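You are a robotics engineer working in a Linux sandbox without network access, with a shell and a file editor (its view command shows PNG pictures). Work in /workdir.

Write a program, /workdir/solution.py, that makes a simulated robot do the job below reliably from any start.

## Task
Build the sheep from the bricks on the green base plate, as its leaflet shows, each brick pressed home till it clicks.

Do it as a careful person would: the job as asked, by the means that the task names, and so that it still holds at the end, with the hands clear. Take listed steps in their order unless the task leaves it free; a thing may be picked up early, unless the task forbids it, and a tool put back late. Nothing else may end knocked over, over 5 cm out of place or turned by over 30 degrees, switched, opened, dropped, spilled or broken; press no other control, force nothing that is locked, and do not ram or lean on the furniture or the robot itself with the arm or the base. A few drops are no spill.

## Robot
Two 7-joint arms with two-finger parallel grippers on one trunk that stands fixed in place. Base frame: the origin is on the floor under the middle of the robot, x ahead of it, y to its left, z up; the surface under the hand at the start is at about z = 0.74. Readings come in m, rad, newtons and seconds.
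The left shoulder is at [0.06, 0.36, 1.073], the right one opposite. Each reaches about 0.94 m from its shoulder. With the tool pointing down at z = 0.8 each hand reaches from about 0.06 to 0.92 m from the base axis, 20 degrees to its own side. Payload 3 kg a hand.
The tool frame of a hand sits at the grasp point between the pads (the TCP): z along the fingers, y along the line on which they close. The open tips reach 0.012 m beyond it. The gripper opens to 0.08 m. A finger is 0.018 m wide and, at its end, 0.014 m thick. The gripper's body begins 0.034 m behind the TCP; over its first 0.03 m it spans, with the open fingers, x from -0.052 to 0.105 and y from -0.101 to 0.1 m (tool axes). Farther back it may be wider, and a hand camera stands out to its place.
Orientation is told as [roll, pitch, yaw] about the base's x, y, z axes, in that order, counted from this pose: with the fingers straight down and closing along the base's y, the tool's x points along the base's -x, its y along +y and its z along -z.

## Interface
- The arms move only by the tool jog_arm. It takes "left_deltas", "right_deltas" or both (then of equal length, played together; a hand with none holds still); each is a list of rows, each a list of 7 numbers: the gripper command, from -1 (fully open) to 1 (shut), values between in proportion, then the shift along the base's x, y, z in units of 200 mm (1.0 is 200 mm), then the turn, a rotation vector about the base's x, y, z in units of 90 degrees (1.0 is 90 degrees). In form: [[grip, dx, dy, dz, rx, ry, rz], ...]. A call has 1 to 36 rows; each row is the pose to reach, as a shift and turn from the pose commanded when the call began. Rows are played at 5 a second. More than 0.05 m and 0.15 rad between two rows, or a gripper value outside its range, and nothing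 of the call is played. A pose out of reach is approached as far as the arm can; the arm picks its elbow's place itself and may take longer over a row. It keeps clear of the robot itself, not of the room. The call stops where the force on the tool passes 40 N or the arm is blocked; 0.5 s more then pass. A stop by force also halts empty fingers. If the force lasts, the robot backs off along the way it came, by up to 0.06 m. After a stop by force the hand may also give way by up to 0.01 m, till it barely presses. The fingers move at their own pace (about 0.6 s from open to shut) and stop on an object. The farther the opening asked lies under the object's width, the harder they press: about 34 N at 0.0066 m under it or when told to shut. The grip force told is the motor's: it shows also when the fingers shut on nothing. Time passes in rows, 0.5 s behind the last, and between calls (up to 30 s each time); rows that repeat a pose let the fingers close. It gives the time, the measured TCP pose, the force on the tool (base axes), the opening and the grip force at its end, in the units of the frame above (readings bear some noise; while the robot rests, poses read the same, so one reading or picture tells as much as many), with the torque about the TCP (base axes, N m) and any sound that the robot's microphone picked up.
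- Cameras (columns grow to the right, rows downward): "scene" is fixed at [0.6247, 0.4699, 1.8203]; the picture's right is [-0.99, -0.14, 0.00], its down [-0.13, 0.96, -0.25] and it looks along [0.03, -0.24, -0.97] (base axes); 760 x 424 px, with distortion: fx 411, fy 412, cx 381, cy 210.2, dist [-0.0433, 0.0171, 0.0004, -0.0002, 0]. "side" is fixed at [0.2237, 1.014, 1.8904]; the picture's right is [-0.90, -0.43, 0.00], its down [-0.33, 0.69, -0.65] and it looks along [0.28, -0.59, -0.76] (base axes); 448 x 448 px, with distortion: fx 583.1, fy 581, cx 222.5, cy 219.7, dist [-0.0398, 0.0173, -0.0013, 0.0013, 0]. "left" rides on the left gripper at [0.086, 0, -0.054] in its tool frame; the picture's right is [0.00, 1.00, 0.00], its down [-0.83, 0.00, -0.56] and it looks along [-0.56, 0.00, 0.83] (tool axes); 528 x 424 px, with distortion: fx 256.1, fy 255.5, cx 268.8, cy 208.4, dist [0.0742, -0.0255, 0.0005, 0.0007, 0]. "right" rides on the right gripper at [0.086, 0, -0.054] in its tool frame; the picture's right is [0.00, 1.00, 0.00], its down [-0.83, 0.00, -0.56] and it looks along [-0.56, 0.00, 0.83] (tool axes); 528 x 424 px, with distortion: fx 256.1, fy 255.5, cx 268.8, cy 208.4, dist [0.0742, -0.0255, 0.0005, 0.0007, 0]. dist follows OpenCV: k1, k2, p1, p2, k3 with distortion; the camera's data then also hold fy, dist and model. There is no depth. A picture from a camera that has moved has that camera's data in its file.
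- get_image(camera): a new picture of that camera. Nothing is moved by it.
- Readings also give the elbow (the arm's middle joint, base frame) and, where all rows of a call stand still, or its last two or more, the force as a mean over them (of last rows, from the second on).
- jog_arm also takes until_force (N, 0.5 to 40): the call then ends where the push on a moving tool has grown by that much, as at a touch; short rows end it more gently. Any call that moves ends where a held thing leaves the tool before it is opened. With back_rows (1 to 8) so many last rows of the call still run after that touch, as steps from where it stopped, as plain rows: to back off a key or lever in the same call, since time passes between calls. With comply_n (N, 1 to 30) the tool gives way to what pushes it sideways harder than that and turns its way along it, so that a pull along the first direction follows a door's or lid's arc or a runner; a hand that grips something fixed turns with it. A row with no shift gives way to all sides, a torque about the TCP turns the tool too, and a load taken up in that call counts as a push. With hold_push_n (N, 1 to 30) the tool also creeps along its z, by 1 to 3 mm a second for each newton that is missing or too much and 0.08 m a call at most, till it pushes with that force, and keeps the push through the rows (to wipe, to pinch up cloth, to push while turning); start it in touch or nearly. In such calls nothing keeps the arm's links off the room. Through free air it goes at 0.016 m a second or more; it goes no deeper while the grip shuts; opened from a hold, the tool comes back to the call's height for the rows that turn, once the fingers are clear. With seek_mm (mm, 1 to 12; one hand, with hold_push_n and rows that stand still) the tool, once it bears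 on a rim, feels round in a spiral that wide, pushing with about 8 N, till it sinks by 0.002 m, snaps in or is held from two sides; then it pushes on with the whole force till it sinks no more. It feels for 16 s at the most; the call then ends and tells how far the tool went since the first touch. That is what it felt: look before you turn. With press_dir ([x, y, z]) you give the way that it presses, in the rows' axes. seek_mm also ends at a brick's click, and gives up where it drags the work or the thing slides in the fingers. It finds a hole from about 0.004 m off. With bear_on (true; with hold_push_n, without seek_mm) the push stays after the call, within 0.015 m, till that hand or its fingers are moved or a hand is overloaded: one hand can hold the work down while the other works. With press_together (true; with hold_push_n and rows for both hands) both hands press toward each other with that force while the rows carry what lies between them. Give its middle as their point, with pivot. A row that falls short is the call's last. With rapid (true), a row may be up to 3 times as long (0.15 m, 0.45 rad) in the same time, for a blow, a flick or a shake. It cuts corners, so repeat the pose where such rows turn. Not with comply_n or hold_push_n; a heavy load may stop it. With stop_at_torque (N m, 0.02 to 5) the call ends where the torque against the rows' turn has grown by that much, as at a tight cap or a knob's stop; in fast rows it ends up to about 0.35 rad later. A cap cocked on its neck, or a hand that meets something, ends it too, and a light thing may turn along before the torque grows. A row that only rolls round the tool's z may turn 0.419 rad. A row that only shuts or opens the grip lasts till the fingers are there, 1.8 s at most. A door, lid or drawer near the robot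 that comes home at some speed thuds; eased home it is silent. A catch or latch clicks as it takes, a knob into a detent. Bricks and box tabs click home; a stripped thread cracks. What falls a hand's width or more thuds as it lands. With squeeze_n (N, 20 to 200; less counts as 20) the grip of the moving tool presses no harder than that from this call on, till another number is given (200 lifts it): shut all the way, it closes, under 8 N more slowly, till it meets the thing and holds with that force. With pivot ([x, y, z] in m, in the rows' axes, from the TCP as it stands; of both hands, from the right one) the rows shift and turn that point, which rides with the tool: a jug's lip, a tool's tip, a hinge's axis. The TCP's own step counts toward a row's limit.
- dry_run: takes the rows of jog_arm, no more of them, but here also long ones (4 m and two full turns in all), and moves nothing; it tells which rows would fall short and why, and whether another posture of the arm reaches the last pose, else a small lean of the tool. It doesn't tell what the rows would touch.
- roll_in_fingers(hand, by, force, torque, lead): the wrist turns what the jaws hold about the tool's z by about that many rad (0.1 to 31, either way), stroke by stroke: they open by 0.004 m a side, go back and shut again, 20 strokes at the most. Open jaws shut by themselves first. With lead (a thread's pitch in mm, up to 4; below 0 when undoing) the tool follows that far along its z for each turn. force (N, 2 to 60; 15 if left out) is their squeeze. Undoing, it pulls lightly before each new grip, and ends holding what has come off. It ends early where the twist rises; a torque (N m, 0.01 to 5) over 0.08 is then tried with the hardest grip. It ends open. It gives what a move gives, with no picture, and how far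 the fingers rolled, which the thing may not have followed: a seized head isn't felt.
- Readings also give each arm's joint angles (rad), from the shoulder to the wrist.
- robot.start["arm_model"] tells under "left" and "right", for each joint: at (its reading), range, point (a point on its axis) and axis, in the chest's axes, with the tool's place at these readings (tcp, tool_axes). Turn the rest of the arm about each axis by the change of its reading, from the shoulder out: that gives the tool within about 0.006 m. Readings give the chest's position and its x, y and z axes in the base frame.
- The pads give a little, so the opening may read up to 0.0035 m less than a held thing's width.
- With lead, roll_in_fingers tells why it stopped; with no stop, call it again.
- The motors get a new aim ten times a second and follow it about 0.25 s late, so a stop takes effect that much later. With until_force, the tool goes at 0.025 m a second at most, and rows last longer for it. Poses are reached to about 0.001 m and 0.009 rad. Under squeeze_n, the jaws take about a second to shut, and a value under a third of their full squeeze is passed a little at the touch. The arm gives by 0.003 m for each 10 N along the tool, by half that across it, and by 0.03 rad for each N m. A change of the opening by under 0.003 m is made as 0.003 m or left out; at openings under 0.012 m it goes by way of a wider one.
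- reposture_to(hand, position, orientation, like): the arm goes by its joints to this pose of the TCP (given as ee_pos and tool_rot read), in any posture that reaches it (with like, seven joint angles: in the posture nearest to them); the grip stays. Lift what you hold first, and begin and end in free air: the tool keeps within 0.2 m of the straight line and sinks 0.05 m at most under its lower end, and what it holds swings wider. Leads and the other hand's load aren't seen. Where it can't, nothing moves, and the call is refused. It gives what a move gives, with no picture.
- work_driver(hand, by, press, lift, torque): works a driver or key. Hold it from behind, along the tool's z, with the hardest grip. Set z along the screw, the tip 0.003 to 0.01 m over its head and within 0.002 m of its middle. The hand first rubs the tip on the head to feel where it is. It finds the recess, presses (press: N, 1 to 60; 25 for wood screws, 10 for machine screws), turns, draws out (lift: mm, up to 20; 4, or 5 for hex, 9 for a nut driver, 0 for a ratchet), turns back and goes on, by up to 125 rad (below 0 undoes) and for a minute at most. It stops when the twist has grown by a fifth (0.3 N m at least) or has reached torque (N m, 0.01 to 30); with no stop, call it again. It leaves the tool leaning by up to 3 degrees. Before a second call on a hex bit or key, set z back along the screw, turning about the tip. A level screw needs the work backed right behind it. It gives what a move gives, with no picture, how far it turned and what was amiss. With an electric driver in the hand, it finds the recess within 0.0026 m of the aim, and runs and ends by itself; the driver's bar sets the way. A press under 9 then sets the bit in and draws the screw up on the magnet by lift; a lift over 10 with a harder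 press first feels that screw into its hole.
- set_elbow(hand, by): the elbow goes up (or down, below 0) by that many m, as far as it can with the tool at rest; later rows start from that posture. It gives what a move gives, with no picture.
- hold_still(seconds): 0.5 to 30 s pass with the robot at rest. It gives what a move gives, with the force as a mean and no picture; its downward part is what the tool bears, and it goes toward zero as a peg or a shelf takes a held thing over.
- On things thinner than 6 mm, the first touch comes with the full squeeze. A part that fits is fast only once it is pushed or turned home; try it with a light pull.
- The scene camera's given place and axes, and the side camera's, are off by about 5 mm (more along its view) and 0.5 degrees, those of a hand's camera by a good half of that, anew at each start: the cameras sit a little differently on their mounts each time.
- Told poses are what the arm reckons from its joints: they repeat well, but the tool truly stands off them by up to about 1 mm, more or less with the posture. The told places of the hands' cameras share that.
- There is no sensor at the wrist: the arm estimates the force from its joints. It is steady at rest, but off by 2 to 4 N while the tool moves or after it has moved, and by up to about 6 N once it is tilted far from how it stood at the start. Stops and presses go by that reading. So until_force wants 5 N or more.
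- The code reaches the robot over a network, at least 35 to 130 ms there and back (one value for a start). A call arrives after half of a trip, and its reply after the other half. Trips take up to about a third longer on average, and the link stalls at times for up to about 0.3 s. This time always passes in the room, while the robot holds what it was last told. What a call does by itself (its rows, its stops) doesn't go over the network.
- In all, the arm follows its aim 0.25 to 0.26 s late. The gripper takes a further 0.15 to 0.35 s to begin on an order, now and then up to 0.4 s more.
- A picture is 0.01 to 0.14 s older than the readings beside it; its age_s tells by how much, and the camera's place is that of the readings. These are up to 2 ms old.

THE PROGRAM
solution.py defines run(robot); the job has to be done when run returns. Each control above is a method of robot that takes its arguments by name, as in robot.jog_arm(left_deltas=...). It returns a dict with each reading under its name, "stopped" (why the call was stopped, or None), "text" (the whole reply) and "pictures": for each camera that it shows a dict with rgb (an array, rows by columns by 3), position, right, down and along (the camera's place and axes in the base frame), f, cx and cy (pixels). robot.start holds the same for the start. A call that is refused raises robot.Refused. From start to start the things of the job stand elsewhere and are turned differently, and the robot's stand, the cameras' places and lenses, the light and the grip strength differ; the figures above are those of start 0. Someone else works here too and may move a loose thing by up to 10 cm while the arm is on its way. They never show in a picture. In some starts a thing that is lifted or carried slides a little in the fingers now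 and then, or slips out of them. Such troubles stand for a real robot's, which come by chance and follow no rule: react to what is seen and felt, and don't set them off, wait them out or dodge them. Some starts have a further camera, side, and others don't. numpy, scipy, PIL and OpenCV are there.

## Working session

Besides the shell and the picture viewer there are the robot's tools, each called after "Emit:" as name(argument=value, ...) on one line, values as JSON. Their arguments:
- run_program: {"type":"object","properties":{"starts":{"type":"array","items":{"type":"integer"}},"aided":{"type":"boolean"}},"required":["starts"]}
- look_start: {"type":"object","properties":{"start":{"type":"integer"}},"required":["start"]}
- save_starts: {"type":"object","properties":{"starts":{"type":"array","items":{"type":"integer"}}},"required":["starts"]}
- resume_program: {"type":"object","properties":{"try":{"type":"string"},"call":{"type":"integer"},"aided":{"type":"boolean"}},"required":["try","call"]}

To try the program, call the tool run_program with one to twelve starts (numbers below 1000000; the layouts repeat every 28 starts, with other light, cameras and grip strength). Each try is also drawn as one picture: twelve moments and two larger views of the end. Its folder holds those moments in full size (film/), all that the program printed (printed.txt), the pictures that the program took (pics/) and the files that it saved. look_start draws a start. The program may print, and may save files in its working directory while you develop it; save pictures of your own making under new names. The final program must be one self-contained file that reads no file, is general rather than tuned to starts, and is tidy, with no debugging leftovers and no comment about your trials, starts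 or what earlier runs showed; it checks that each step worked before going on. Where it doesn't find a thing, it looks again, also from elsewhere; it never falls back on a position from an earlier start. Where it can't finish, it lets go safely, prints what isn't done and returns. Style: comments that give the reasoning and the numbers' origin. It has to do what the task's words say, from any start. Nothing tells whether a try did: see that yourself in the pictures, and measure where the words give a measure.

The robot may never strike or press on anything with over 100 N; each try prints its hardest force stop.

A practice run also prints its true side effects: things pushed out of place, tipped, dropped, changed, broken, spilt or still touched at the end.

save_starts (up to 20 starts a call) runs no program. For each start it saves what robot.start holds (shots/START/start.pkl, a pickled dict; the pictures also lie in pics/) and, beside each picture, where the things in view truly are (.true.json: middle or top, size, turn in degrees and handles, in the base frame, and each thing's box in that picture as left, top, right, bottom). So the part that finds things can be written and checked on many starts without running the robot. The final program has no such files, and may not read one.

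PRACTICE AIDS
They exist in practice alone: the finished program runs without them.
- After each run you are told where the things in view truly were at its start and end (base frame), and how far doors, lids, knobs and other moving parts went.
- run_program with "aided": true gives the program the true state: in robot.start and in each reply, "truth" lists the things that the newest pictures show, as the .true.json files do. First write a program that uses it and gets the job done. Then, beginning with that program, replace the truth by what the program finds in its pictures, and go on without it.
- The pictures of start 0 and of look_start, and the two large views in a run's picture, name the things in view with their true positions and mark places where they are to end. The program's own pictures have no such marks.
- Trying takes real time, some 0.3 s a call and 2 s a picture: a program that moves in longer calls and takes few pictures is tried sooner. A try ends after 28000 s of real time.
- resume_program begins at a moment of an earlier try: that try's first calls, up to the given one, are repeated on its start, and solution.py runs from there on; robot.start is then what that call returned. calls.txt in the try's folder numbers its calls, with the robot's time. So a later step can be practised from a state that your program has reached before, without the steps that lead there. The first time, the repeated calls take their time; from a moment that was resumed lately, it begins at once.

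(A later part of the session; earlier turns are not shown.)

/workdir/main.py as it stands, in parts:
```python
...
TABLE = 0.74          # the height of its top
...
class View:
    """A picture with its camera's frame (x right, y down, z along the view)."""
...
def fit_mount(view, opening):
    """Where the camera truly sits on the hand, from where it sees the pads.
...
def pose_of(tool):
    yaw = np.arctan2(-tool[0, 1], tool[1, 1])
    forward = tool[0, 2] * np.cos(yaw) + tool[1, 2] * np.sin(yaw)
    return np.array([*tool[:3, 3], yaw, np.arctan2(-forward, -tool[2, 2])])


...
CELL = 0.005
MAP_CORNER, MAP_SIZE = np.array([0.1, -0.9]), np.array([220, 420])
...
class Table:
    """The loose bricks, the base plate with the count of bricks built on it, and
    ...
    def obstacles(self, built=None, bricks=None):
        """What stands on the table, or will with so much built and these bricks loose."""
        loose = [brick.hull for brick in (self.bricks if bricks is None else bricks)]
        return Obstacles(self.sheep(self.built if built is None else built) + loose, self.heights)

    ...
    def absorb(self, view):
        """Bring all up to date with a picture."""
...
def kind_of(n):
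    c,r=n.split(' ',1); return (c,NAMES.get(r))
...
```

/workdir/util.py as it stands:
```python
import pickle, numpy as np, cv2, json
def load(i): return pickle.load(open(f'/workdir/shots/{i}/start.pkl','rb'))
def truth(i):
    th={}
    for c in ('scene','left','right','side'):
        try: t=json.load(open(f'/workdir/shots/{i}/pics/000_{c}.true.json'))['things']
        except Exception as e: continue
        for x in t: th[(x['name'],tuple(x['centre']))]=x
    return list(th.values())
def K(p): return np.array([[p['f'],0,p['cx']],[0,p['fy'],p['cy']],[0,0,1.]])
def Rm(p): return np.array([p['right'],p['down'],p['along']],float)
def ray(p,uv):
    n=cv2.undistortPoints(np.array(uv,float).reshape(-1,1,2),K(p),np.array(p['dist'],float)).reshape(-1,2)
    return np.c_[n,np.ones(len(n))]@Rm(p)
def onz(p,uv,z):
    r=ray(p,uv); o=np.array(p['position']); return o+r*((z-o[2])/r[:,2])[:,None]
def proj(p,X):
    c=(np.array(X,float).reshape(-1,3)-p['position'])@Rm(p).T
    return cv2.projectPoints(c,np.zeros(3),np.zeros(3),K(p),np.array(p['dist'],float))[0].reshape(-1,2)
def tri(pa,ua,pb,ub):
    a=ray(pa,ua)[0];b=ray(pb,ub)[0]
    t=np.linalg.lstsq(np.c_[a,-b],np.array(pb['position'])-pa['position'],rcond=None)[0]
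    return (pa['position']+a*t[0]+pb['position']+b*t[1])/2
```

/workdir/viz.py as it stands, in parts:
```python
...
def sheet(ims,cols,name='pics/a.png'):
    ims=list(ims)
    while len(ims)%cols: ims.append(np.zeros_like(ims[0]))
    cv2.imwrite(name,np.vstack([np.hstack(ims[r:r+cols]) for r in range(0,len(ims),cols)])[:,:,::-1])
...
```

Emit:
run_program(starts=[1,7,19,22], aided=true)

```text
start 1: the program ran to its end; ended at 122 s after 59 calls; force stops 0; side effects: none; picture: runs/011_start1/film.png
truly, at the start (base frame, m): green base plate middle [0.492, 0.226, 0.745], turned 120.0 degrees; black two-by-two brick middle [0.632, 0.223, 0.752], turned 120.0 degrees; black two-by-two brick middle [0.699, 0.241, 0.752], turned -117.0 degrees; white two-by-six building plate middle [0.676, 0.44, 0.745], turned 19.0 degrees; white two-by-four brick middle [0.733, 0.346, 0.752], turned 14.0 degrees; white two-by-four brick middle [0.653, 0.518, 0.752], turned 139.0 degrees; white two-by-four brick middle [0.596, 0.062, 0.752], turned -89.0 degrees; white two-by-two sloped brick middle [0.85, 0.645, 0.752], turned 74.0 degrees; white two-by-two brick middle [0.75, 0.059, 0.752], turned 36.0 degrees; white two-by-four building plate middle [0.653, 0.606, 0.745], turned 114.0 degrees; red two-by-two building plate middle [0.474, 0.047, 0.745], turned 102.0 degrees; black two-by-three brick middle [0.643, 0.339, 0.752], turned 18.0 degrees; black one-by-four building plate middle [0.526, 0.456, 0.745], turned 91.0 degrees; black two-by-two sloped brick middle [0.746, 0.139, 0.752], turned 57.0 degrees; white one-by-two brick middle [0.473, 0.444, 0.752], turned 165.0 degrees; yellow round brick middle [0.873, -0.01, 0.752], turned 66.0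 degrees
truly, at the end (base frame, m): green base plate middle [0.492, 0.226, 0.745], turned 120.0 degrees; black two-by-two brick middle [0.632, 0.223, 0.752], turned 120.0 degrees; black two-by-two brick middle [0.699, 0.241, 0.752], turned -117.0 degrees; white two-by-six building plate middle [0.676, 0.44, 0.745], turned 19.0 degrees; white two-by-four brick middle [0.733, 0.346, 0.752], turned 14.0 degrees; white two-by-four brick middle [0.653, 0.518, 0.752], turned 139.0 degrees; white two-by-four brick middle [0.596, 0.062, 0.752], turned -89.0 degrees; white two-by-two sloped brick middle [0.85, 0.645, 0.752], turned 74.0 degrees; white two-by-two brick middle [0.75, 0.059, 0.752], turned 36.0 degrees; white two-by-four building plate middle [0.653, 0.606, 0.745], turned 114.0 degrees; red two-by-two building plate middle [0.474, 0.047, 0.745], turned 102.0 degrees; black two-by-three brick middle [0.643, 0.339, 0.752], turned 18.0 degrees; black one-by-four building plate middle [0.526, 0.456, 0.745], turned 91.0 degrees; black two-by-two sloped brick middle [0.746, 0.139, 0.752], turned 57.0 degrees; white one-by-two brick middle [0.473, 0.444, 0.752], turned 165.0 degrees; yellow round brick middle [0.873, -0.01, 0.752], turned 66.0 degrees

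start 7: the program ran to its end; ended at 184 s after 98 calls; force stops 0; side effects: none; picture: runs/011_start7/film.png
truly, at the start (base frame, m): green base plate middle [0.548, 0.291, 0.745], turned 87.0 degrees; black two-by-two brick middle [0.439, 0.257, 0.752], turned -27.0 degrees; black two-by-two brick middle [0.677, 0.178, 0.752], turned -38.0 degrees; white two-by-six building plate middle [0.687, -0.141, 0.745], turned 179.0 degrees; white two-by-four brick middle [0.517, 0.418, 0.752], turned -25.0 degrees; white two-by-four brick middle [0.605, 0.557, 0.752], turned 162.0 degrees; white two-by-four brick middle [0.752, -0.214, 0.752], turned -30.0 degrees; white two-by-two sloped brick middle [0.736, 0.295, 0.752], turned -96.0 degrees; white two-by-two brick middle [0.593, 0.02, 0.752], turned -170.0 degrees; white two-by-four building plate middle [0.676, 0.106, 0.745], turned -138.0 degrees; red two-by-two building plate middle [0.531, 0.147, 0.745], turned 120.0 degrees; black two-by-three brick middle [0.445, 0.161, 0.752], turned -62.0 degrees; black one-by-four building plate middle [0.626, 0.294, 0.745], turned -94.0 degrees; black two-by-two sloped brick middle [0.775, -0.024, 0.752], turned -136.0 degrees; white one-by-two brick middle [0.915, 0.464, 0.752], turned -122.0 degrees; yellow round brick middle [0.713, -0.054, 0.752], turned 21.0 degrees
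truly, at the end (base frame, m): green base plate middle [0.548, 0.291, 0.745], turned 87.0 degrees; black two-by-two brick middle [0.439, 0.257, 0.752], turned -27.0 degrees; black two-by-two brick middle [0.677, 0.178, 0.752], turned -38.0 degrees; white two-by-six building plate middle [0.687, -0.141, 0.745], turned 179.0 degrees; white two-by-four brick middle [0.517, 0.418, 0.752], turned -25.0 degrees; white two-by-four brick middle [0.605, 0.557, 0.752], turned 162.0 degrees; white two-by-four brick middle [0.752, -0.214, 0.752], turned -30.0 degrees; white two-by-two sloped brick middle [0.736, 0.295, 0.752], turned -96.0 degrees; white two-by-two brick middle [0.593, 0.02, 0.752], turned -170.0 degrees; white two-by-four building plate middle [0.676, 0.106, 0.745], turned -138.0 degrees; red two-by-two building plate middle [0.531, 0.147, 0.745], turned 120.0 degrees; black two-by-three brick middle [0.445, 0.161, 0.752], turned -62.0 degrees; black one-by-four building plate middle [0.626, 0.294, 0.745], turned -94.0 degrees; black two-by-two sloped brick middle [0.775, -0.024, 0.752], turned -136.0 degrees; white one-by-two brick middle [0.915, 0.464, 0.752], turned -122.0 degrees; yellow round brick middle [0.713, -0.054, 0.752], turned 21.0 degrees
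Snag: there is no way to get there
Snag: there is no way to get there
Snag: the left arm stopped: left hand out of reach, approached as far as the arm can
Snag: the left arm stopped: left hand out of reach, approached as far as the arm can
Snag: the left arm stopped: left hand out of reach, approached as far as the arm can
Snag: the left arm stopped: left hand out of reach, approached as far as the arm can
Snag: the left arm stopped: left hand out of reach, approached as far as the arm can
Snag: the left arm stopped: left hand out of reach, approached as far as the arm can
Giving up (too many snags in a row). Not built in: black 2x2 brick, black 2x2 brick, white 2x6 plate, white 2x4 brick, white 2x4 brick, white slope, white 2x4 brick, white 2x2 brick, white 2x4 plate, red 2x2 plate, black 2x3 brick, black 1x4 plate, black slope, white 1x2 brick, yellow round brick

start 19: the program ran to its end; ended at 123 s after 61 calls; force stops 0; side effects: none; picture: runs/011_start19/film.png
truly, at the start (base frame, m): green base plate middle [0.682, 0.277, 0.745], turned -3.0 degrees; black two-by-two brick middle [0.818, 0.644, 0.752], turned 61.0 degrees; black two-by-two brick middle [0.589, 0.414, 0.752], turned 135.0 degrees; white two-by-six building plate middle [0.739, 0.003, 0.745], turned 120.0 degrees; white two-by-four brick middle [0.562, 0.559, 0.752], turned -63.0 degrees; white two-by-four brick middle [0.744, 0.687, 0.752], turned 53.0 degrees; white two-by-four brick middle [0.544, 0.15, 0.752], turned -180.0 degrees; white two-by-two sloped brick middle [0.552, 0.318, 0.752], turned 68.0 degrees; white two-by-two brick middle [0.741, 0.168, 0.752], turned 148.0 degrees; white two-by-four building plate middle [0.737, 0.523, 0.745],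 turned -172.0 degrees; red two-by-two building plate middle [0.847, -0.077, 0.745], turned 172.0 degrees; black two-by-three brick middle [0.809, 0.303, 0.752], turned -169.0 degrees; black one-by-four building plate middle [0.709, 0.405, 0.745], turned 27.0 degrees; black two-by-two sloped brick middle [0.839, 0.009, 0.752], turned -65.0 degrees; white one-by-two brick middle [0.493, 0.336, 0.752], turned 110.0 degrees; yellow round brick middle [0.514, 0.238, 0.752], turned 87.0 degrees
truly, at the end (base frame, m): green base plate middle [0.682, 0.277, 0.745], turned -3.0 degrees; black two-by-two brick middle [0.818, 0.644, 0.752], turned 61.0 degrees; black two-by-two brick middle [0.589, 0.414, 0.752], turned 135.0 degrees; white two-by-six building plate middle [0.739, 0.003, 0.745], turned 120.0 degrees; white two-by-four brick middle [0.562, 0.559, 0.752], turned -63.0 degrees; white two-by-four brick middle [0.744, 0.687, 0.752], turned 53.0 degrees; white two-by-four brick middle [0.544, 0.15, 0.752], turned -180.0 degrees; white two-by-two sloped brick middle [0.552, 0.318, 0.752], turned 68.0 degrees; white two-by-two brick middle [0.741, 0.168, 0.752], turned 148.0 degrees; white two-by-four building plate middle [0.737, 0.523, 0.745], turned -172.0 degrees; red two-by-two building plate middle [0.847, -0.077, 0.745], turned 172.0 degrees; black two-by-three brick middle [0.809, 0.303, 0.752], turned -169.0 degrees; black one-by-four building plate middle [0.709, 0.405, 0.745], turned 27.0 degrees; black two-by-two sloped brick middle [0.839, 0.009, 0.752], turned -65.0 degrees; white one-by-two brick middle [0.493, 0.336, 0.752], turned 110.0 degrees; yellow round brick middle [0.514, 0.238, 0.752], turned 87.0 degrees

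start 22: the program ran to its end; ended at 367 s after 175 calls; force stops 2, the hardest at 40 N; side effects: none; picture: runs/011_start22/film.png
truly, at the start (base frame, m): green base plate middle [0.673, 0.028, 0.745], turned 102.0 degrees; black two-by-two brick middle [0.658, 0.28, 0.752], turned -54.0 degrees; black two-by-two brick middle [0.733, 0.347, 0.752], turned -83.0 degrees; white two-by-six building plate middle [0.759, 0.179, 0.745], turned 133.0 degrees; white two-by-four brick middle [0.512, 0.314, 0.752], turned -105.0 degrees; white two-by-four brick middle [0.706, 0.442, 0.752], turned -162.0 degrees; white two-by-four brick middle [0.433, 0.302, 0.752], turned -84.0 degrees; white two-by-two sloped brick middle [0.574, 0.353, 0.752], turned -107.0 degrees; white two-by-two brick middle [0.699, -0.126, 0.752], turned 85.0 degrees; white two-by-four building plate middle [0.364, 0.578, 0.745], turned 67.0 degrees; red two-by-two building plate middle [0.437, -0.003, 0.745], turned -55.0 degrees; black two-by-three brick middle [0.315, 0.267, 0.752], turned 176.0 degrees; black one-by-four building plate middle [0.396, 0.398, 0.745], turned -88.0 degrees; black two-by-two sloped brick middle [0.387, 0.221, 0.752], turned 134.0 degrees; white one-by-two brick middle [0.588, 0.223, 0.752], turned -37.0 degrees; yellow round brick middle [0.525, 0.235, 0.752], turned 101.0 degrees
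truly, at the end (base frame, m): green base plate middle [0.673, 0.028, 0.745], turned 102.0 degrees; black two-by-two brick middle [0.658, 0.28, 0.752], turned -54.0 degrees; black two-by-two brick middle [0.733, 0.347, 0.752], turned -83.0 degrees; white two-by-six building plate middle [0.759, 0.179, 0.745], turned 133.0 degrees; white two-by-four brick middle [0.512, 0.314, 0.752], turned -105.0 degrees; white two-by-four brick middle [0.706, 0.442, 0.752], turned -162.0 degrees; white two-by-four brick middle [0.433, 0.302, 0.752], turned -84.0 degrees; white two-by-two sloped brick middle [0.574, 0.353, 0.752], turned -107.0 degrees; white two-by-two brick middle [0.699, -0.126, 0.752], turned 85.0 degrees; white two-by-four building plate middle [0.364, 0.578, 0.745], turned 67.0 degrees; red two-by-two building plate middle [0.437, -0.003, 0.745], turned -55.0 degrees; black two-by-three brick middle [0.315, 0.267, 0.752], turned 176.0 degrees; black one-by-four building plate middle [0.396, 0.398, 0.745], turned -88.0 degrees; black two-by-two sloped brick middle [0.387, 0.221, 0.752], turned 134.0 degrees; white one-by-two brick middle [0.588, 0.223, 0.752], turned -37.0 degrees; yellow round brick middle [0.525, 0.235, 0.752], turned 101.0 degrees
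Snag: there is no way to get there
Snag: there is no way to get there
Snag: there is no way to get there
Snag: there is no way to get there
Snag: the left arm stopped: stopped in row 6 (left hand): the arm was blocked; the commanded pose is now the measured one
Snag: the left arm stopped: stopped in row 2 (left hand): the force on the tool passed its limit at 40 N (the readings are from after the stop); the commanded pose is now the measured one
Snag: the left arm stopped: stopped in row 2 (left hand): the force on the tool passed its limit at 40 N (the readings are from after the stop); the commanded pose is now the measured one
Snag: there is no way to get there
Giving up (too many snags in a row). Not built in: black 2x2 brick, black 2x2 brick, white 2x6 plate, white 2x4 brick, white 2x4 brick, white slope, white 2x4 brick, white 2x2 brick, white 2x4 plate, red 2x2 plate, black 2x3 brick, black 1x4 plate, black slope, white 1x2 brick, yellow round brick
```

```bash
cd /workdir && for s in 1 7 22; do echo == $s; cut -c1-200 runs/011_start$s/log.txt | head -42; done; cat kin.py; sed -n 1,3p runs/011_start22/calls.txt | cut -c1-400
```

```text
== 1
[4 v1] table 8 far 8 doubt 0 plate None [(('white', '2x4 plate'), ('white', '2x6 plate'), np.float64(0.017), inf)]
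[6 v2] table 13 far 13 doubt 0 plate [0.491 0.225] [(('white', '1x2 brick'), ('white', '2x2 brick'), np.float64(0.008), inf)]
[8 v3] table 14 far 14 doubt 0 plate [0.491 0.225] 
[10 v4] table 16 far 16 doubt 0 plate [0.491 0.225] 
[12 v5] table 16 far 16 doubt 0 plate [0.491 0.225] 
[14 v6] table 18 far 18 doubt 0 plate [0.491 0.225] 
[17 v7] table 16 far 16 doubt 0 plate [0.491 0.225] 
[21 v8] table 17 far 16 doubt 0 plate [0.491 0.226] 
[23 v9] table 18 far 15 doubt 0 plate [0.491 0.226] 
[25 v10] table 18 far 15 doubt 0 plate [0.491 0.226] 
[27 v11] table 18 far 15 doubt 1 plate [0.491 0.226] 
[29 v12] table 18 far 15 doubt 2 plate [0.491 0.226] 
[31 v13] table 19 far 13 doubt 3 plate [0.491 0.226] 
[33 v14] table 19 far 10 doubt 3 plate [0.491 0.226] 
[35 v15] table 21 far 9 doubt 3 plate [0.491 0.226] 
[37 v16] table 21 far 9 doubt 3 plate [0.491 0.226] 
[39 v17] table 21 far 9 doubt 4 plate [0.491 0.226] 
[41 v18] table 21 far 7 doubt 5 plate [0.491 0.226] 
[43 v19] table 23 far 8 doubt 5 plate [0.491 0.226] 
[45 v20] table 23 far 8 doubt 5 plate [0.491 0.226] 
[47 v21] table 24 far 9 doubt 6 plate [0.491 0.226] 
[53 v22] table 24 far 9 doubt 7 plate [0.491 0.226] 
[55 v23] table 24 far 9 doubt 8 plate [0.491 0.226] 
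[59 v24] levelled 0.71 0.01 0.07 0.43 | -2 -1 1
[59 v24] END 0 real 149 cpu 25
== 7
[4 v1] table 5 far 5 doubt 0 plate None [(('black', '2x3 brick'), ('black', '2x2 brick'), np.float64(0.009), inf), (('white', '1x2 brick'), ('white', 'slope'), np.float64(0.006), inf)]
[6 v2] table 10 far 10 doubt 0 plate [0.549 0.29 ] [(('white', '2x6 plate'), ('white', '2x4 plate'), np.float64(0.016), inf)]
[8 v3] table 12 far 12 doubt 0 plate [0.549 0.29 ] 
[10 v4] table 18 far 18 doubt 0 plate [0.549 0.29 ] 
[12 v5] table 18 far 18 doubt 0 plate [0.549 0.29 ] 
[14 v6] table 18 far 18 doubt 0 plate [0.549 0.29 ] 
[17 v7] table 17 far 17 doubt 0 plate [0.549 0.29 ] 
[19 v8] table 18 far 17 doubt 0 plate [0.549 0.29 ] 
[22 v9] table 18 far 17 doubt 0 plate [0.549 0.29 ] 
[25 v10] table 20 far 18 doubt 1 plate [0.549 0.29 ] 
[27 v11] table 20 far 16 doubt 1 plate [0.549 0.29 ] 
[29 v12] table 20 far 15 doubt 1 plate [0.549 0.29 ] 
[31 v13] table 19 far 14 doubt 2 plate [0.549 0.29 ] 
[33 v14] table 19 far 12 doubt 3 plate [0.549 0.29 ] 
[33 v14] SNAG there is no way to get there
[36 v15] table 21 far 15 doubt 3 plate [0.549 0.29 ] 
[38 v16] table 23 far 16 doubt 3 plate [0.549 0.29 ] 
[42 v17] table 23 far 16 doubt 3 plate [0.547 0.292] 
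[44 v18] table 23 far 16 doubt 3 plate [0.547 0.292] 
[46 v19] table 23 far 16 doubt 3 plate [0.547 0.292] [(('white', 'slope'), ('white', '2x2 brick'), np.float64(0.001), np.float64(0.4))]
[48 v20] table 24 far 17 doubt 3 plate [0.547 0.292] 
[50 v21] table 24 far 17 doubt 3 plate [0.547 0.292] 
[52 v22] table 24 far 17 doubt 3 plate [0.547 0.292] 
[55 v23] table 24 far 18 doubt 3 plate [0.547 0.292] 
[58 v24] table 24 far 18 doubt 3 plate [0.549 0.29 ] 
[60 v25] table 24 far 17 doubt 3 plate [0.549 0.29 ] 
[65 v26] table 24 far 17 doubt 3 plate [0.549 0.29 ] 
[67 v27] table 23 far 16 doubt 3 plate [0.549 0.29 ] 
[69 v28] table 24 far 15 doubt 3 plate [0.549 0.29 ] 
[69 v28] SNAG there is no way to get there
[72 v29] table 23 far 15 doubt 3 plate [0.549 0.29 ] 
[74 v30] table 24 far 16 doubt 3 plate [0.549 0.29 ] [(('black', '2x3 brick'), ('black', '2x3 brick'), np.float64(0.012), inf)]
[78 v31] table 24 far 16 doubt 3 plate [0.547 0.292] [(('black', '2x3 brick'), ('black', '2x3 brick'), np.float64(0.012), inf)]
[80 v32] table 24 far 16 doubt 3 plate [0.547 0.292] 
[82 v33] table 24 far 16 doubt 3 plate [0.547 0.292] 
[84 v34] table 24 far 16 doubt 3 plate [0.547 0.292] 
[86 v35] table 24 far 16 doubt 3 plate [0.547 0.292] 
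[87 v35] SNAG the left arm stopped: left hand out of reach, approached as far as the arm can
[89 v35] SNAG the left arm stopped: left hand out of reach, approached as far as the arm can
[91 v35] SNAG the left arm stopped: left hand out of reach, approached as far as the arm can
[93 v35] SNAG the left arm stopped: left hand out of reach, approached as far as the arm can
[95 v35] SNAG the left arm stopped: left hand out of reach, approached as far as the arm can
== 22
[4 v1] table 10 far 10 doubt 0 plate None 
[6 v2] table 16 far 16 doubt 0 plate None 
[8 v3] table 22 far 22 doubt 0 plate [0.673 0.028] [(('white', '2x4 plate'), ('white', '2x4 brick'), np.float64(0.01), np.float64(0.48))]
[10 v4] table 25 far 25 doubt 0 plate [0.673 0.028] [(('white', '2x4 plate'), ('white', '2x4 brick'), np.float64(0.01), np.float64(0.48))]
[12 v5] table 25 far 25 doubt 0 plate [0.673 0.028] [(('white', '2x4 plate'), ('white', '2x4 brick'), np.float64(0.01), np.float64(0.48))]
[14 v6] table 24 far 24 doubt 0 plate [0.673 0.028] [(('white', 'slope'), ('white', '2x4 brick'), np.float64(0.015), inf)]
[17 v7] table 27 far 27 doubt 0 plate [0.673 0.028] [(('white', 'slope'), ('white', '2x4 brick'), np.float64(0.018), inf)]
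[20 v8] table 27 far 26 doubt 0 plate [0.674 0.028] [(('white', 'slope'), ('white', '2x4 brick'), np.float64(0.018), inf)]
[22 v9] table 27 far 23 doubt 0 plate [0.674 0.028] [(('white', 'slope'), ('white', '2x4 brick'), np.float64(0.018), inf)]
[24 v10] table 27 far 23 doubt 0 plate [0.674 0.028] [(('white', 'slope'), ('white', '2x4 brick'), np.float64(0.018), inf)]
[24 v10] SNAG there is no way to get there
[27 v11] table 27 far 24 doubt 1 plate [0.674 0.028] [(('white', 'slope'), ('white', '2x4 brick'), np.float64(0.018), inf)]
[29 v12] table 29 far 26 doubt 1 plate [0.674 0.028] [(('white', 'slope'), ('white', '2x4 brick'), np.float64(0.018), inf)]
[33 v13] table 29 far 26 doubt 1 plate [0.674 0.028] [(('white', 'slope'), ('white', '2x4 brick'), np.float64(0.018), inf)]
[35 v14] table 29 far 26 doubt 1 plate [0.674 0.028] 
[37 v15] table 28 far 25 doubt 1 plate [0.674 0.028] [(('white', '2x4 plate'), ('white', '2x4 brick'), np.float64(0.012), np.float64(0.48)), (('white', '2x4 plate'), ('white', '2x4 brick'), np.float64
[39 v16] table 29 far 26 doubt 1 plate [0.674 0.028] [(('white', '2x4 plate'), ('white', '2x4 brick'), np.float64(0.012), np.float64(0.48)), (('white', '2x4 plate'), ('white', '2x4 brick'), np.float64
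[41 v17] table 29 far 26 doubt 1 plate [0.674 0.028] [(('white', '2x4 plate'), ('white', '2x4 brick'), np.float64(0.012), np.float64(0.48)), (('white', '2x4 plate'), ('white', '2x4 brick'), np.float64
[43 v18] table 29 far 26 doubt 1 plate [0.674 0.028] [(('white', '2x4 plate'), ('white', '2x4 brick'), np.float64(0.012), np.float64(0.48)), (('white', 'slope'), ('white', '2x4 brick'), np.float64(0.0
[46 v19] table 29 far 26 doubt 1 plate [0.674 0.028] [(('white', '2x4 plate'), ('white', '2x4 brick'), np.float64(0.012), np.float64(0.48)), (('white', '2x4 brick'), ('white', '2x4 brick'), np.float64
[48 v20] table 29 far 25 doubt 1 plate [0.673 0.028] [(('white', '2x4 plate'), ('white', '2x4 brick'), np.float64(0.012), np.float64(0.48)), (('white', '2x4 brick'), ('white', '2x4 brick'), np.float64
[50 v21] table 29 far 25 doubt 1 plate [0.673 0.028] [(('white', '2x4 plate'), ('white', '2x4 brick'), np.float64(0.012), np.float64(0.48)), (('white', '2x4 brick'), ('white', '2x4 brick'), np.float64
[50 v21] SNAG there is no way to get there
[53 v22] table 29 far 26 doubt 1 plate [0.673 0.028] [(('white', '2x4 plate'), ('white', '2x4 brick'), np.float64(0.012), np.float64(0.48)), (('white', '2x4 brick'), ('white', '2x4 brick'), np.float64
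[55 v23] table 29 far 26 doubt 1 plate [0.673 0.028] [(('white', '2x4 plate'), ('white', '2x4 brick'), np.float64(0.012), np.float64(0.48)), (('white', '2x4 brick'), ('white', '2x4 brick'), np.float64
[59 v24] table 29 far 26 doubt 1 plate [0.674 0.028] [(('white', '2x4 plate'), ('white', '2x4 brick'), np.float64(0.012), np.float64(0.48)), (('white', '2x4 brick'), ('white', '2x4 brick'), np.float64
[61 v25] table 29 far 26 doubt 1 plate [0.674 0.028] 
[63 v26] table 28 far 25 doubt 1 plate [0.674 0.028] [(('white', '2x4 plate'), ('white', '2x4 brick'), np.float64(0.01), np.float64(0.48))]
[65 v27] table 29 far 26 doubt 1 plate [0.674 0.028] [(('white', '2x4 plate'), ('white', '2x4 brick'), np.float64(0.01), np.float64(0.48))]
[67 v28] table 29 far 26 doubt 1 plate [0.674 0.028] [(('white', '2x4 plate'), ('white', '2x4 brick'), np.float64(0.01), np.float64(0.48))]
[69 v29] table 29 far 26 doubt 1 plate [0.674 0.028] [(('white', '2x4 plate'), ('white', '2x4 brick'), np.float64(0.003), inf)]
[72 v30] table 29 far 26 doubt 1 plate [0.674 0.028] [(('white', '2x4 brick'), ('white', '2x4 brick'), np.float64(0.007), inf)]
[74 v31] table 28 far 24 doubt 1 plate [0.674 0.028] [(('white', '2x4 brick'), ('white', '2x4 brick'), np.float64(0.007), inf)]
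[76 v32] table 28 far 24 doubt 1 plate [0.674 0.028] [(('white', '2x4 brick'), ('white', '2x4 brick'), np.float64(0.007), inf)]
[76 v32] SNAG there is no way to get there
[79 v33] table 28 far 25 doubt 1 plate [0.674 0.028] [(('white', '2x4 brick'), ('white', '2x4 brick'), np.float64(0.007), inf)]
[81 v34] table 28 far 25 doubt 1 plate [0.674 0.028] [(('white', '2x4 brick'), ('white', '2x4 brick'), np.float64(0.007), inf)]
[85 v35] table 28 far 25 doubt 1 plate [0.674 0.028] [(('white', '2x4 brick'), ('white', '2x4 brick'), np.float64(0.007), inf)]
[87 v36] table 28 far 25 doubt 1 plate [0.674 0.028] 
[89 v37] table 30 far 27 doubt 1 plate [0.674 0.028] [(('white', '2x4 plate'), ('white', '2x4 brick'), np.float64(0.011), np.float64(0.48))]
[91 v38] table 31 far 28 doubt 1 plate [0.674 0.028] [(('white', '2x4 plate'), ('white', '2x4 brick'), np.float64(0.011), np.float64(0.48))]
[93 v39] table 31 far 28 doubt 1 plate [0.674 0.028] 
import numpy as np
from scipy.spatial.transform import Rotation as Rot
R0=np.diag([-1.,1,-1])
def rod(a,t):
    K=np.array([[0,-a[2],a[1]],[a[2],0,-a[0]],[-a[1],a[0],0]]); return np.eye(3)+np.sin(t)*K+(1-np.cos(t))*K@K
class Arm:
    def __init__(s,start,h):
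        m=start['arm_model'][h]; c=np.array(start['chest position'])
        s.q0=np.array(m['at']); s.lim=np.array(m['range']); s.pt=np.array(m['point'])+c; s.ax=np.array(m['axis']); s.ax/=np.linalg.norm(s.ax,axis=1)[:,None]
        s.p=np.array(m['tcp'])+c; s.R=np.array(m['tool_axes']).T
    def fk(s,q):
        R=np.eye(3);t=np.zeros(3);A=[];P=[]
        for i in range(7):
            a=R@s.ax[i];p=R@s.pt[i]+t;A.append(a);P.append(p)
            Q=rod(a,q[i]-s.q0[i]); R=Q@R; t=Q@(t-p)+p
        p=R@s.p+t;A=np.array(A);P=np.array(P)
        return p,R@s.R,np.vstack([np.cross(A,p-P).T,A.T]),P
    def ik(s,p,R,q=None,n=100):
        q=s.q0.copy() if q is None else np.array(q,float)
        for _ in range(n):
            a,B,J,_=s.fk(q); e=np.r_[p-a,Rot.from_matrix(R@B.T).as_rotvec()]
            if np.abs(e).max()<1e-4: break
            d=J.T@np.linalg.solve(J@J.T+1e-3*np.eye(6),e); d*=min(1,0.3/np.abs(d).max())
            q=np.clip(q+d,s.lim[:,0],s.lim[:,1])
        return q,np.linalg.norm(e[:3]),np.linalg.norm(e[3:])
1 4.2 s jog_arm
2 6.5 s jog_arm
3 10.7 s jog_arm
```

View /workdir/runs/011_start22/film.png

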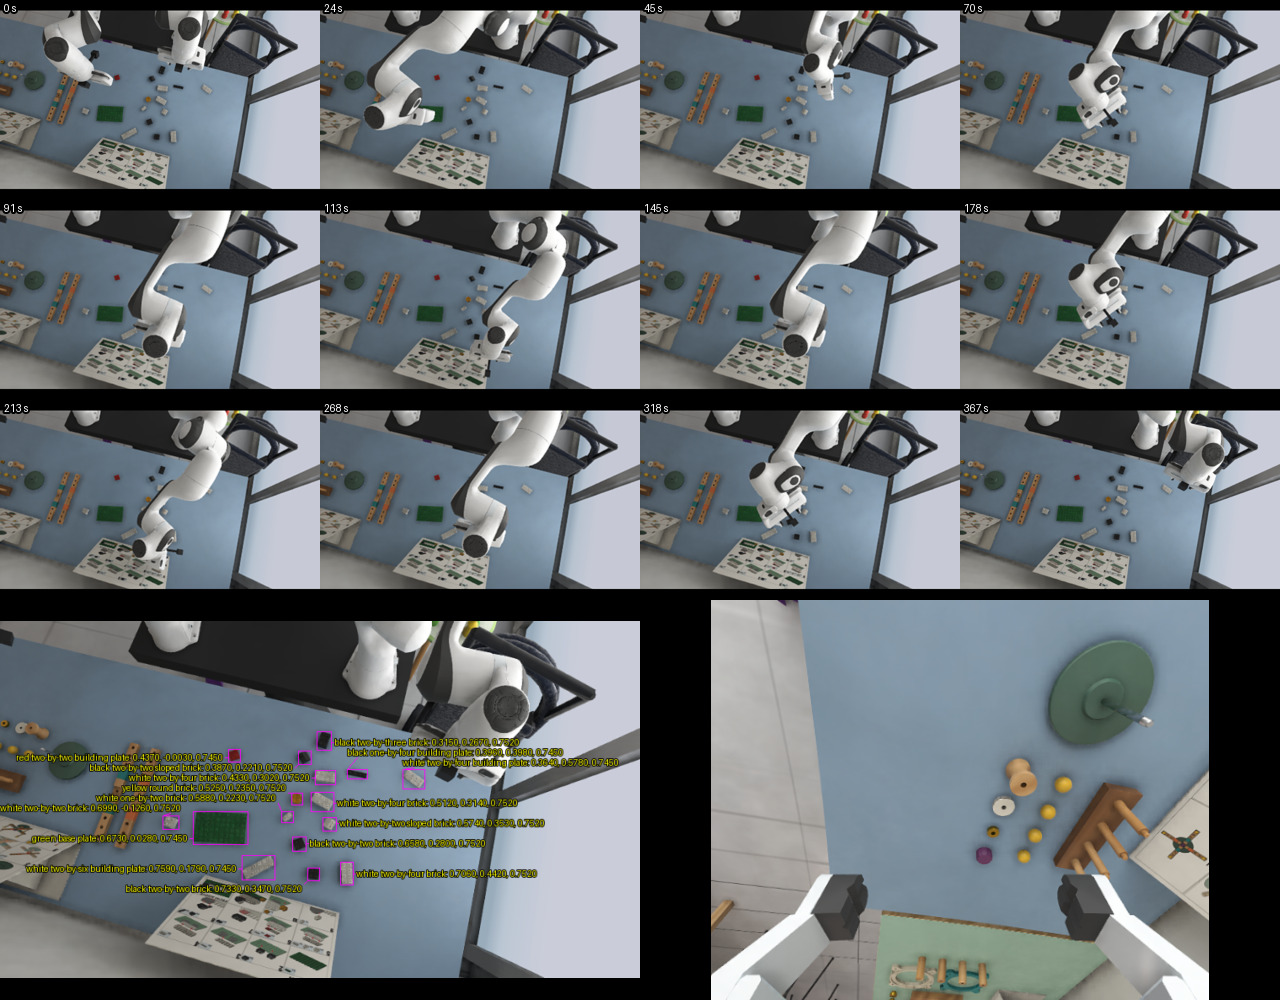

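```bash
cd /workdir && cat > t_replay.py <<'E'
from main import *
import util,sys,glob,main
from viz import sheet
def view_of(f):
    d=pickle.load(open(f,'rb')); v=View(d['pic'],d['tool'],d['mount'],d['opening'])
    return v,d
def first_view(f):
    v,d=view_of(f); return View(d['pic'],d['tool'],fit_mount(v,d['opening'])[0],d['opening'])
def draw(t):
    h=(t.heights-TABLE); im=np.dstack([np.clip(h/0.3*255,0,255),(h>0)*90,t.clear*90]).astype(np.uint8); im=cv2.resize(im,None,fx=2,fy=2,interpolation=cv2.INTER_NEAREST)
    for s in t.obstacles().solids: cv2.polylines(im,[cv2.convexHull(np.int32((s.corners[:,:2]-MAP_CORNER)/CELL*2)[:,::-1].copy())],True,(255,255,255))
    return im[::-1,::-1][:,:700]
if __name__=='__main__':
  ims=[]
  for run in sys.argv[1:]:
    t=Table(); fs=sorted(glob.glob(f'runs/{run}/v*.pkl'))[:6]; T=util.truth(int(run.split('start')[1])%28)
    for k,f in enumerate(fs): t.absorb(first_view(f) if k==0 else view_of(f)[0])
    for b in t.bricks:
        x=min(T,key=lambda x:np.linalg.norm(x['centre'][:2]-b.place[:2])); d=np.linalg.norm(x['centre'][:2]-b.place[:2])
        if d>0.004 or kind_of(x['name'])!=b.kind: print(run,b.kind,b.place[:2].round(2),'q %.2f s %.2f'%(b.quality,b.score),round(b.distance,2),round(d,3),getattr(b,'ring',''))
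    print(run,len(t.bricks)); ims.append(draw(t))
  sheet(ims,2)
E
python t_replay.py 011_start1 011_start7 011_start19 011_start22; grep -n "reply\|SNAG" runs/011_start22/log.txt | cut -c1-150; python - <<'E'
import sys; sys.path.insert(0,'/workdir')
from t_replay import *
for run,ks in (('011_start22',range(49,64)),('011_start7',range(33,37))):
    for k in ks:
        try: d=pickle.load(open(f'/workdir/runs/{run}/v{k:03d}.pkl','rb')); print(run,k,pose_of(d['tool']).round(3))
        except Exception as e: pass
E
```

```text
011_start1 ('white', '2x6 plate') [ 0.58 -0.28] q 0.55 s 1.63 inf 0.346 
011_start1 ('white', '1x2 brick') [0.87 0.46] q 0.67 s 1.69 inf 0.175 
011_start1 ('white', 'slope') [1.03 0.46] q 0.42 s 1.57 inf 0.261 
011_start1 18
011_start7 ('red', '2x2 plate') [ 0.65 -0.31] q 0.53 s 1.65 inf 0.143 
011_start7 ('white', 'slope') [ 0.72 -0.35] q 0.43 s 0.86 inf 0.137 
011_start7 ('white', '2x4 brick') [ 0.84 -0.39] q 0.88 s 1.81 inf 0.196 
011_start7 18
011_start19 ('white', '2x6 plate') [ 0.58 -0.28] q 0.59 s 1.71 inf 0.329 
011_start19 15
011_start22 ('white', 'slope') [0.84 0.44] q 0.64 s 1.82 inf 0.136 
011_start22 ('yellow', 'round brick') [0.86 0.12] q 0.54 s 1.57 inf 0.118 
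011_start22 ('white', '2x6 plate') [ 0.53 -0.33] q 0.53 s 1.48 inf 0.263 
011_start22 ('white', '2x4 brick') [ 0.64 -0.33] q 0.74 s 1.78 inf 0.214 
011_start22 ('white', '2x4 brick') [ 0.76 -0.33] q 0.75 s 1.88 inf 0.214 
011_start22 ('white', '2x6 plate') [0.84 0.19] q 0.46 s 0.85 inf 0.077 
011_start22 ('white', '2x6 plate') [0.84 0.08] q 0.54 s 1.41 inf 0.127 
011_start22 ('white', '2x4 brick') [ 0.57 -0.29] q 0.47 s 1.41 inf 0.211 
011_start22 ('white', 'slope') [ 0.69 -0.33] q 0.69 s 1.62 inf 0.206 
011_start22 ('white', 'slope') [0.52 0.33] q 0.95 s 2.14 inf 0.015 
011_start22 24
11:[24 v10] SNAG there is no way to get there
23:[50 v21] SNAG there is no way to get there
35:[76 v32] SNAG there is no way to get there
50:[110 v46] SNAG there is no way to get there
63:[140 v58] reply stopped in row 6 (left hand): the arm was blocked; the commanded pose is now the measured one None
64:[140 v58] SNAG the left arm stopped: stopped in row 6 (left hand): the arm was blocked; the commanded pose is now the measured one
65:[142 v58] reply stopped in row 2 (left hand): the force on the tool passed its limit at 40 N (the readings are from after the stop); the commanded 
66:[142 v58] SNAG the left arm stopped: stopped in row 2 (left hand): the force on the tool passed its limit at 40 N (the readings are from after the 
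67:[144 v58] reply stopped in row 2 (left hand): the force on the tool passed its limit at 40 N (the readings are from after the stop); the commanded 
68:[144 v58] SNAG the left arm stopped: stopped in row 2 (left hand): the force on the tool passed its limit at 40 N (the readings are from after the 
80:[172 v69] SNAG there is no way to get there
011_start22 49 [0.58  0.66  1.05  0.001 0.597]
011_start22 50 [ 0.58   0.36   1.05  -0.001  0.597]
011_start22 51 [ 0.58   0.06   1.05  -0.001  0.599]
011_start22 52 [0.68  0.061 1.051 0.002 0.26 ]
011_start22 53 [0.68  0.361 1.05  0.001 0.259]
011_start22 54 [ 0.68   0.661  1.05  -0.001  0.26 ]
011_start22 55 [ 0.668  0.021  0.953 -2.066  0.436]
011_start22 56 [ 0.704  0.875  0.874 -2.468  0.438]
011_start22 57 [ 0.507  0.865  0.875 -2.303  0.437]
011_start22 58 [ 0.328  0.876  0.875 -2.052  0.434]
011_start22 59 [ 0.21   0.889  0.955 -1.849  0.437]
011_start22 60 [0.666 0.035 0.954 2.642 0.435]
011_start22 61 [ 0.578  0.66   1.05  -0.006  0.597]
011_start22 62 [ 0.579  0.36   1.051 -0.007  0.597]
011_start22 63 [ 0.578  0.06   1.05  -0.009  0.597]
011_start7 33 [ 0.58   0.061  1.05  -0.002  0.597]
011_start7 34 [ 0.68   0.06   1.049 -0.005  0.264]
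011_start7 35 [ 0.68   0.361  1.05  -0.003  0.262]
```

View /workdir/pics/a.png

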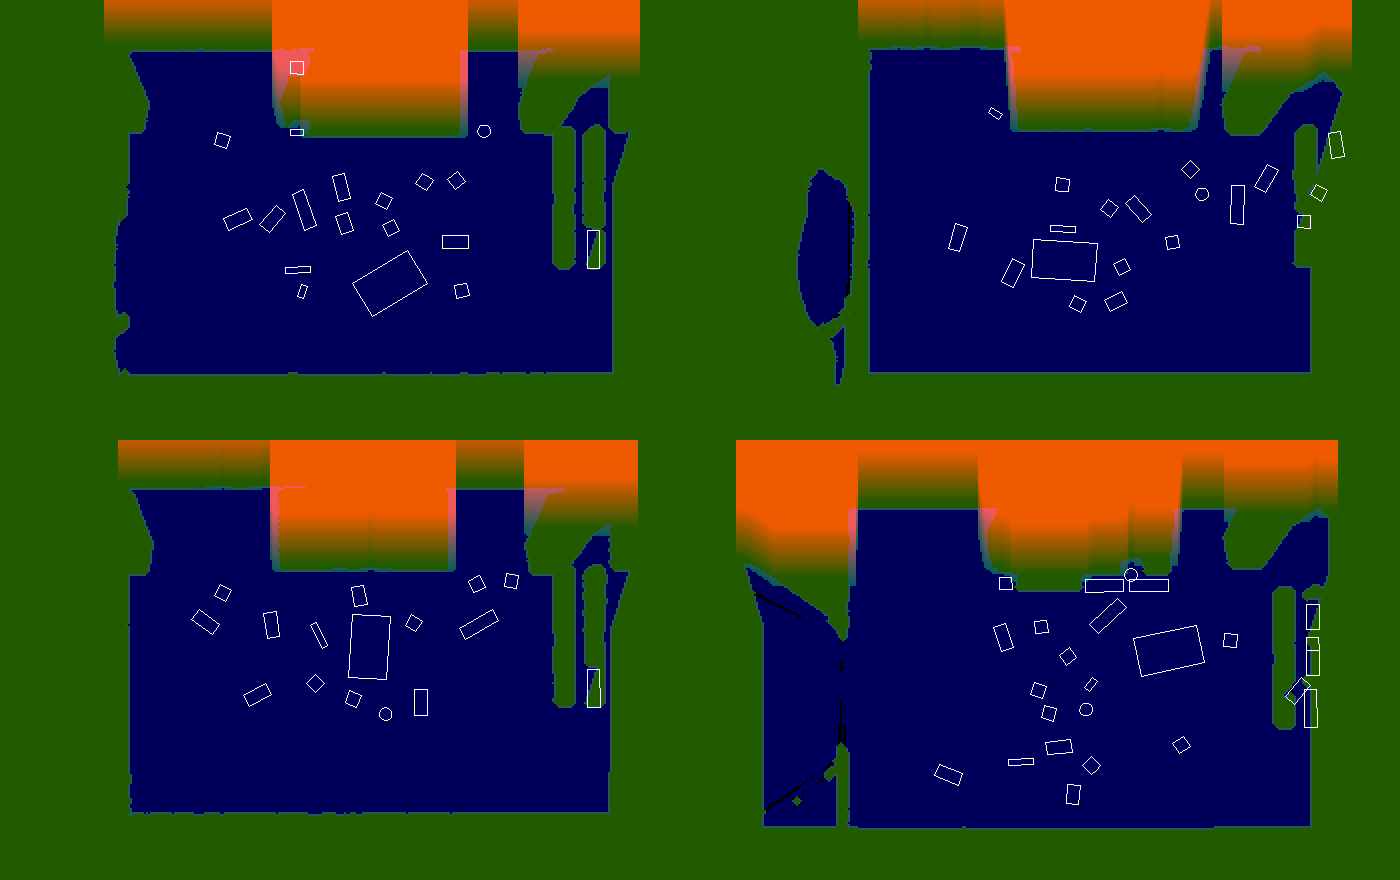

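```bash
cd /workdir && cat src/*.py | grep -v '#DEV$' > solution.py && cat >> solution.py <<'E'
def run(robot):
    r=robot.start
    print({k:v for k,v in r.items() if 'joint' in k or 'elbow' in k or 'ee_pos' in k or 'tool_rot' in k})
    print(r['text'][:700])
    d=robot.dry_run(left_deltas=[[-1,0,0.1*k,0,0,0,0] for k in range(1,10)]); print(d['text'][:700])
E
```

```text
(no output)
```

Emit:
resume_program(try="011_start7", call=87)

```text
start 7: the program ran to its end; ended at 170 s after 1 calls; force stops 0; side effects: none; picture: runs/012_start7/film.png
truly, at the start (base frame, m): green base plate middle [0.548, 0.291, 0.745], turned 87.0 degrees; black two-by-two brick middle [0.439, 0.257, 0.752], turned -27.0 degrees; black two-by-two brick middle [0.677, 0.178, 0.752], turned -38.0 degrees; white two-by-six building plate middle [0.687, -0.141, 0.745], turned 179.0 degrees; white two-by-four brick middle [0.517, 0.418, 0.752], turned -25.0 degrees; white two-by-four brick middle [0.605, 0.557, 0.752], turned 162.0 degrees; white two-by-four brick middle [0.752, -0.214, 0.752], turned -30.0 degrees; white two-by-two sloped brick middle [0.736, 0.295, 0.752], turned -96.0 degrees; white two-by-two brick middle [0.593, 0.02, 0.752], turned -170.0 degrees; white two-by-four building plate middle [0.676, 0.106, 0.745], turned -138.0 degrees; red two-by-two building plate middle [0.531, 0.147, 0.745], turned 120.0 degrees; black two-by-three brick middle [0.445, 0.161, 0.752], turned -62.0 degrees; black one-by-four building plate middle [0.626, 0.294, 0.745], turned -94.0 degrees; black two-by-two sloped brick middle [0.775, -0.024, 0.752], turned -136.0 degrees; white one-by-two brick middle [0.915, 0.464, 0.752], turned -122.0 degrees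; yellow round brick middle [0.713, -0.054, 0.752], turned 21.0 degrees
truly, at the end (base frame, m): green base plate middle [0.548, 0.291, 0.745], turned 87.0 degrees; black two-by-two brick middle [0.439, 0.257, 0.752], turned -27.0 degrees; black two-by-two brick middle [0.677, 0.178, 0.752], turned -38.0 degrees; white two-by-six building plate middle [0.687, -0.141, 0.745], turned 179.0 degrees; white two-by-four brick middle [0.517, 0.418, 0.752], turned -25.0 degrees; white two-by-four brick middle [0.605, 0.557, 0.752], turned 162.0 degrees; white two-by-four brick middle [0.752, -0.214, 0.752], turned -30.0 degrees; white two-by-two sloped brick middle [0.736, 0.295, 0.752], turned -96.0 degrees; white two-by-two brick middle [0.593, 0.02, 0.752], turned -170.0 degrees; white two-by-four building plate middle [0.676, 0.106, 0.745], turned -138.0 degrees; red two-by-two building plate middle [0.531, 0.147, 0.745], turned 120.0 degrees; black two-by-three brick middle [0.445, 0.161, 0.752], turned -62.0 degrees; black one-by-four building plate middle [0.626, 0.294, 0.745], turned -94.0 degrees; black two-by-two sloped brick middle [0.775, -0.024, 0.752], turned -136.0 degrees; white one-by-two brick middle [0.915, 0.464, 0.752], turned -122.0 degrees; yellow round brick middle [0.713, -0.054, 0.752], turned 21.0 degrees
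{'left_ee_pos': [0.6733, 0.6571, 1.0507], 'left_tool_rot': [0.002, 0.26, -0.002], 'left_joint angles': [-2.857, -1.187, 1.62, 1.119, 1.0, 1.862, -0.892], 'left_elbow': [0.366, 0.356, 1.1879], 'right_ee_pos': [0.4179, -0.5797, 1.0504], 'right_tool_rot': [-0.002, -0.002, -1.334], 'right_joint angles': [-0.298, -0.372, -0.241, 2.508, -0.106, 0.998, 0.867], 'right_elbow': [0.016, -0.3668, 1.3971], "left joints allow a turn about the tool's z of": [2.618, -2.967]}
clock: 169.9
left_ee_pos: [0.6733, 0.6571, 1.0507]
left_tool_rot: [0.002, 0.26, -0.002]
left_contact_force: [-2.1, 0.1, 2.6]
left_ft_torque: [-0.14, -0.3, -0.14]
left_opening: 0.08
left_grip_force: 0.1
left_joint angles: [-2.857, -1.187, 1.62, 1.119, 1.0, 1.862, -0.892]
left_elbow: [0.366, 0.356, 1.1879]
left hand out of reach, approached as far as the arm can: row 10 (row 10: joint 1 at its end (1 is at the shoulder); short by 0.007 m and 0.0 rad)
right_ee_pos: [0.4179, -0.5797, 1.0504]
right_tool_rot: [-0.002, -0.002, -1.334]
right_contact_force: [0.3, -1.5, 0.1]
right_ft_torque: [0.19, -0.13, 0.07]
right_opening: 0.08
right_grip_force: 0.0
right_joint angles: [-0.298, -0.372, -0.241, 2.50
left hand would fall short: row 1, 2, 3, 4, 5, 6, 7, 8, 9 (row 1: joint 1 at its end (1 is at the shoulder); short by 0.019 m and 0.0 rad; no clear posture reaches the last pose from here; it does with the tool turned by [0.349, -0.367, -0.087] rad about the base axes)
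```

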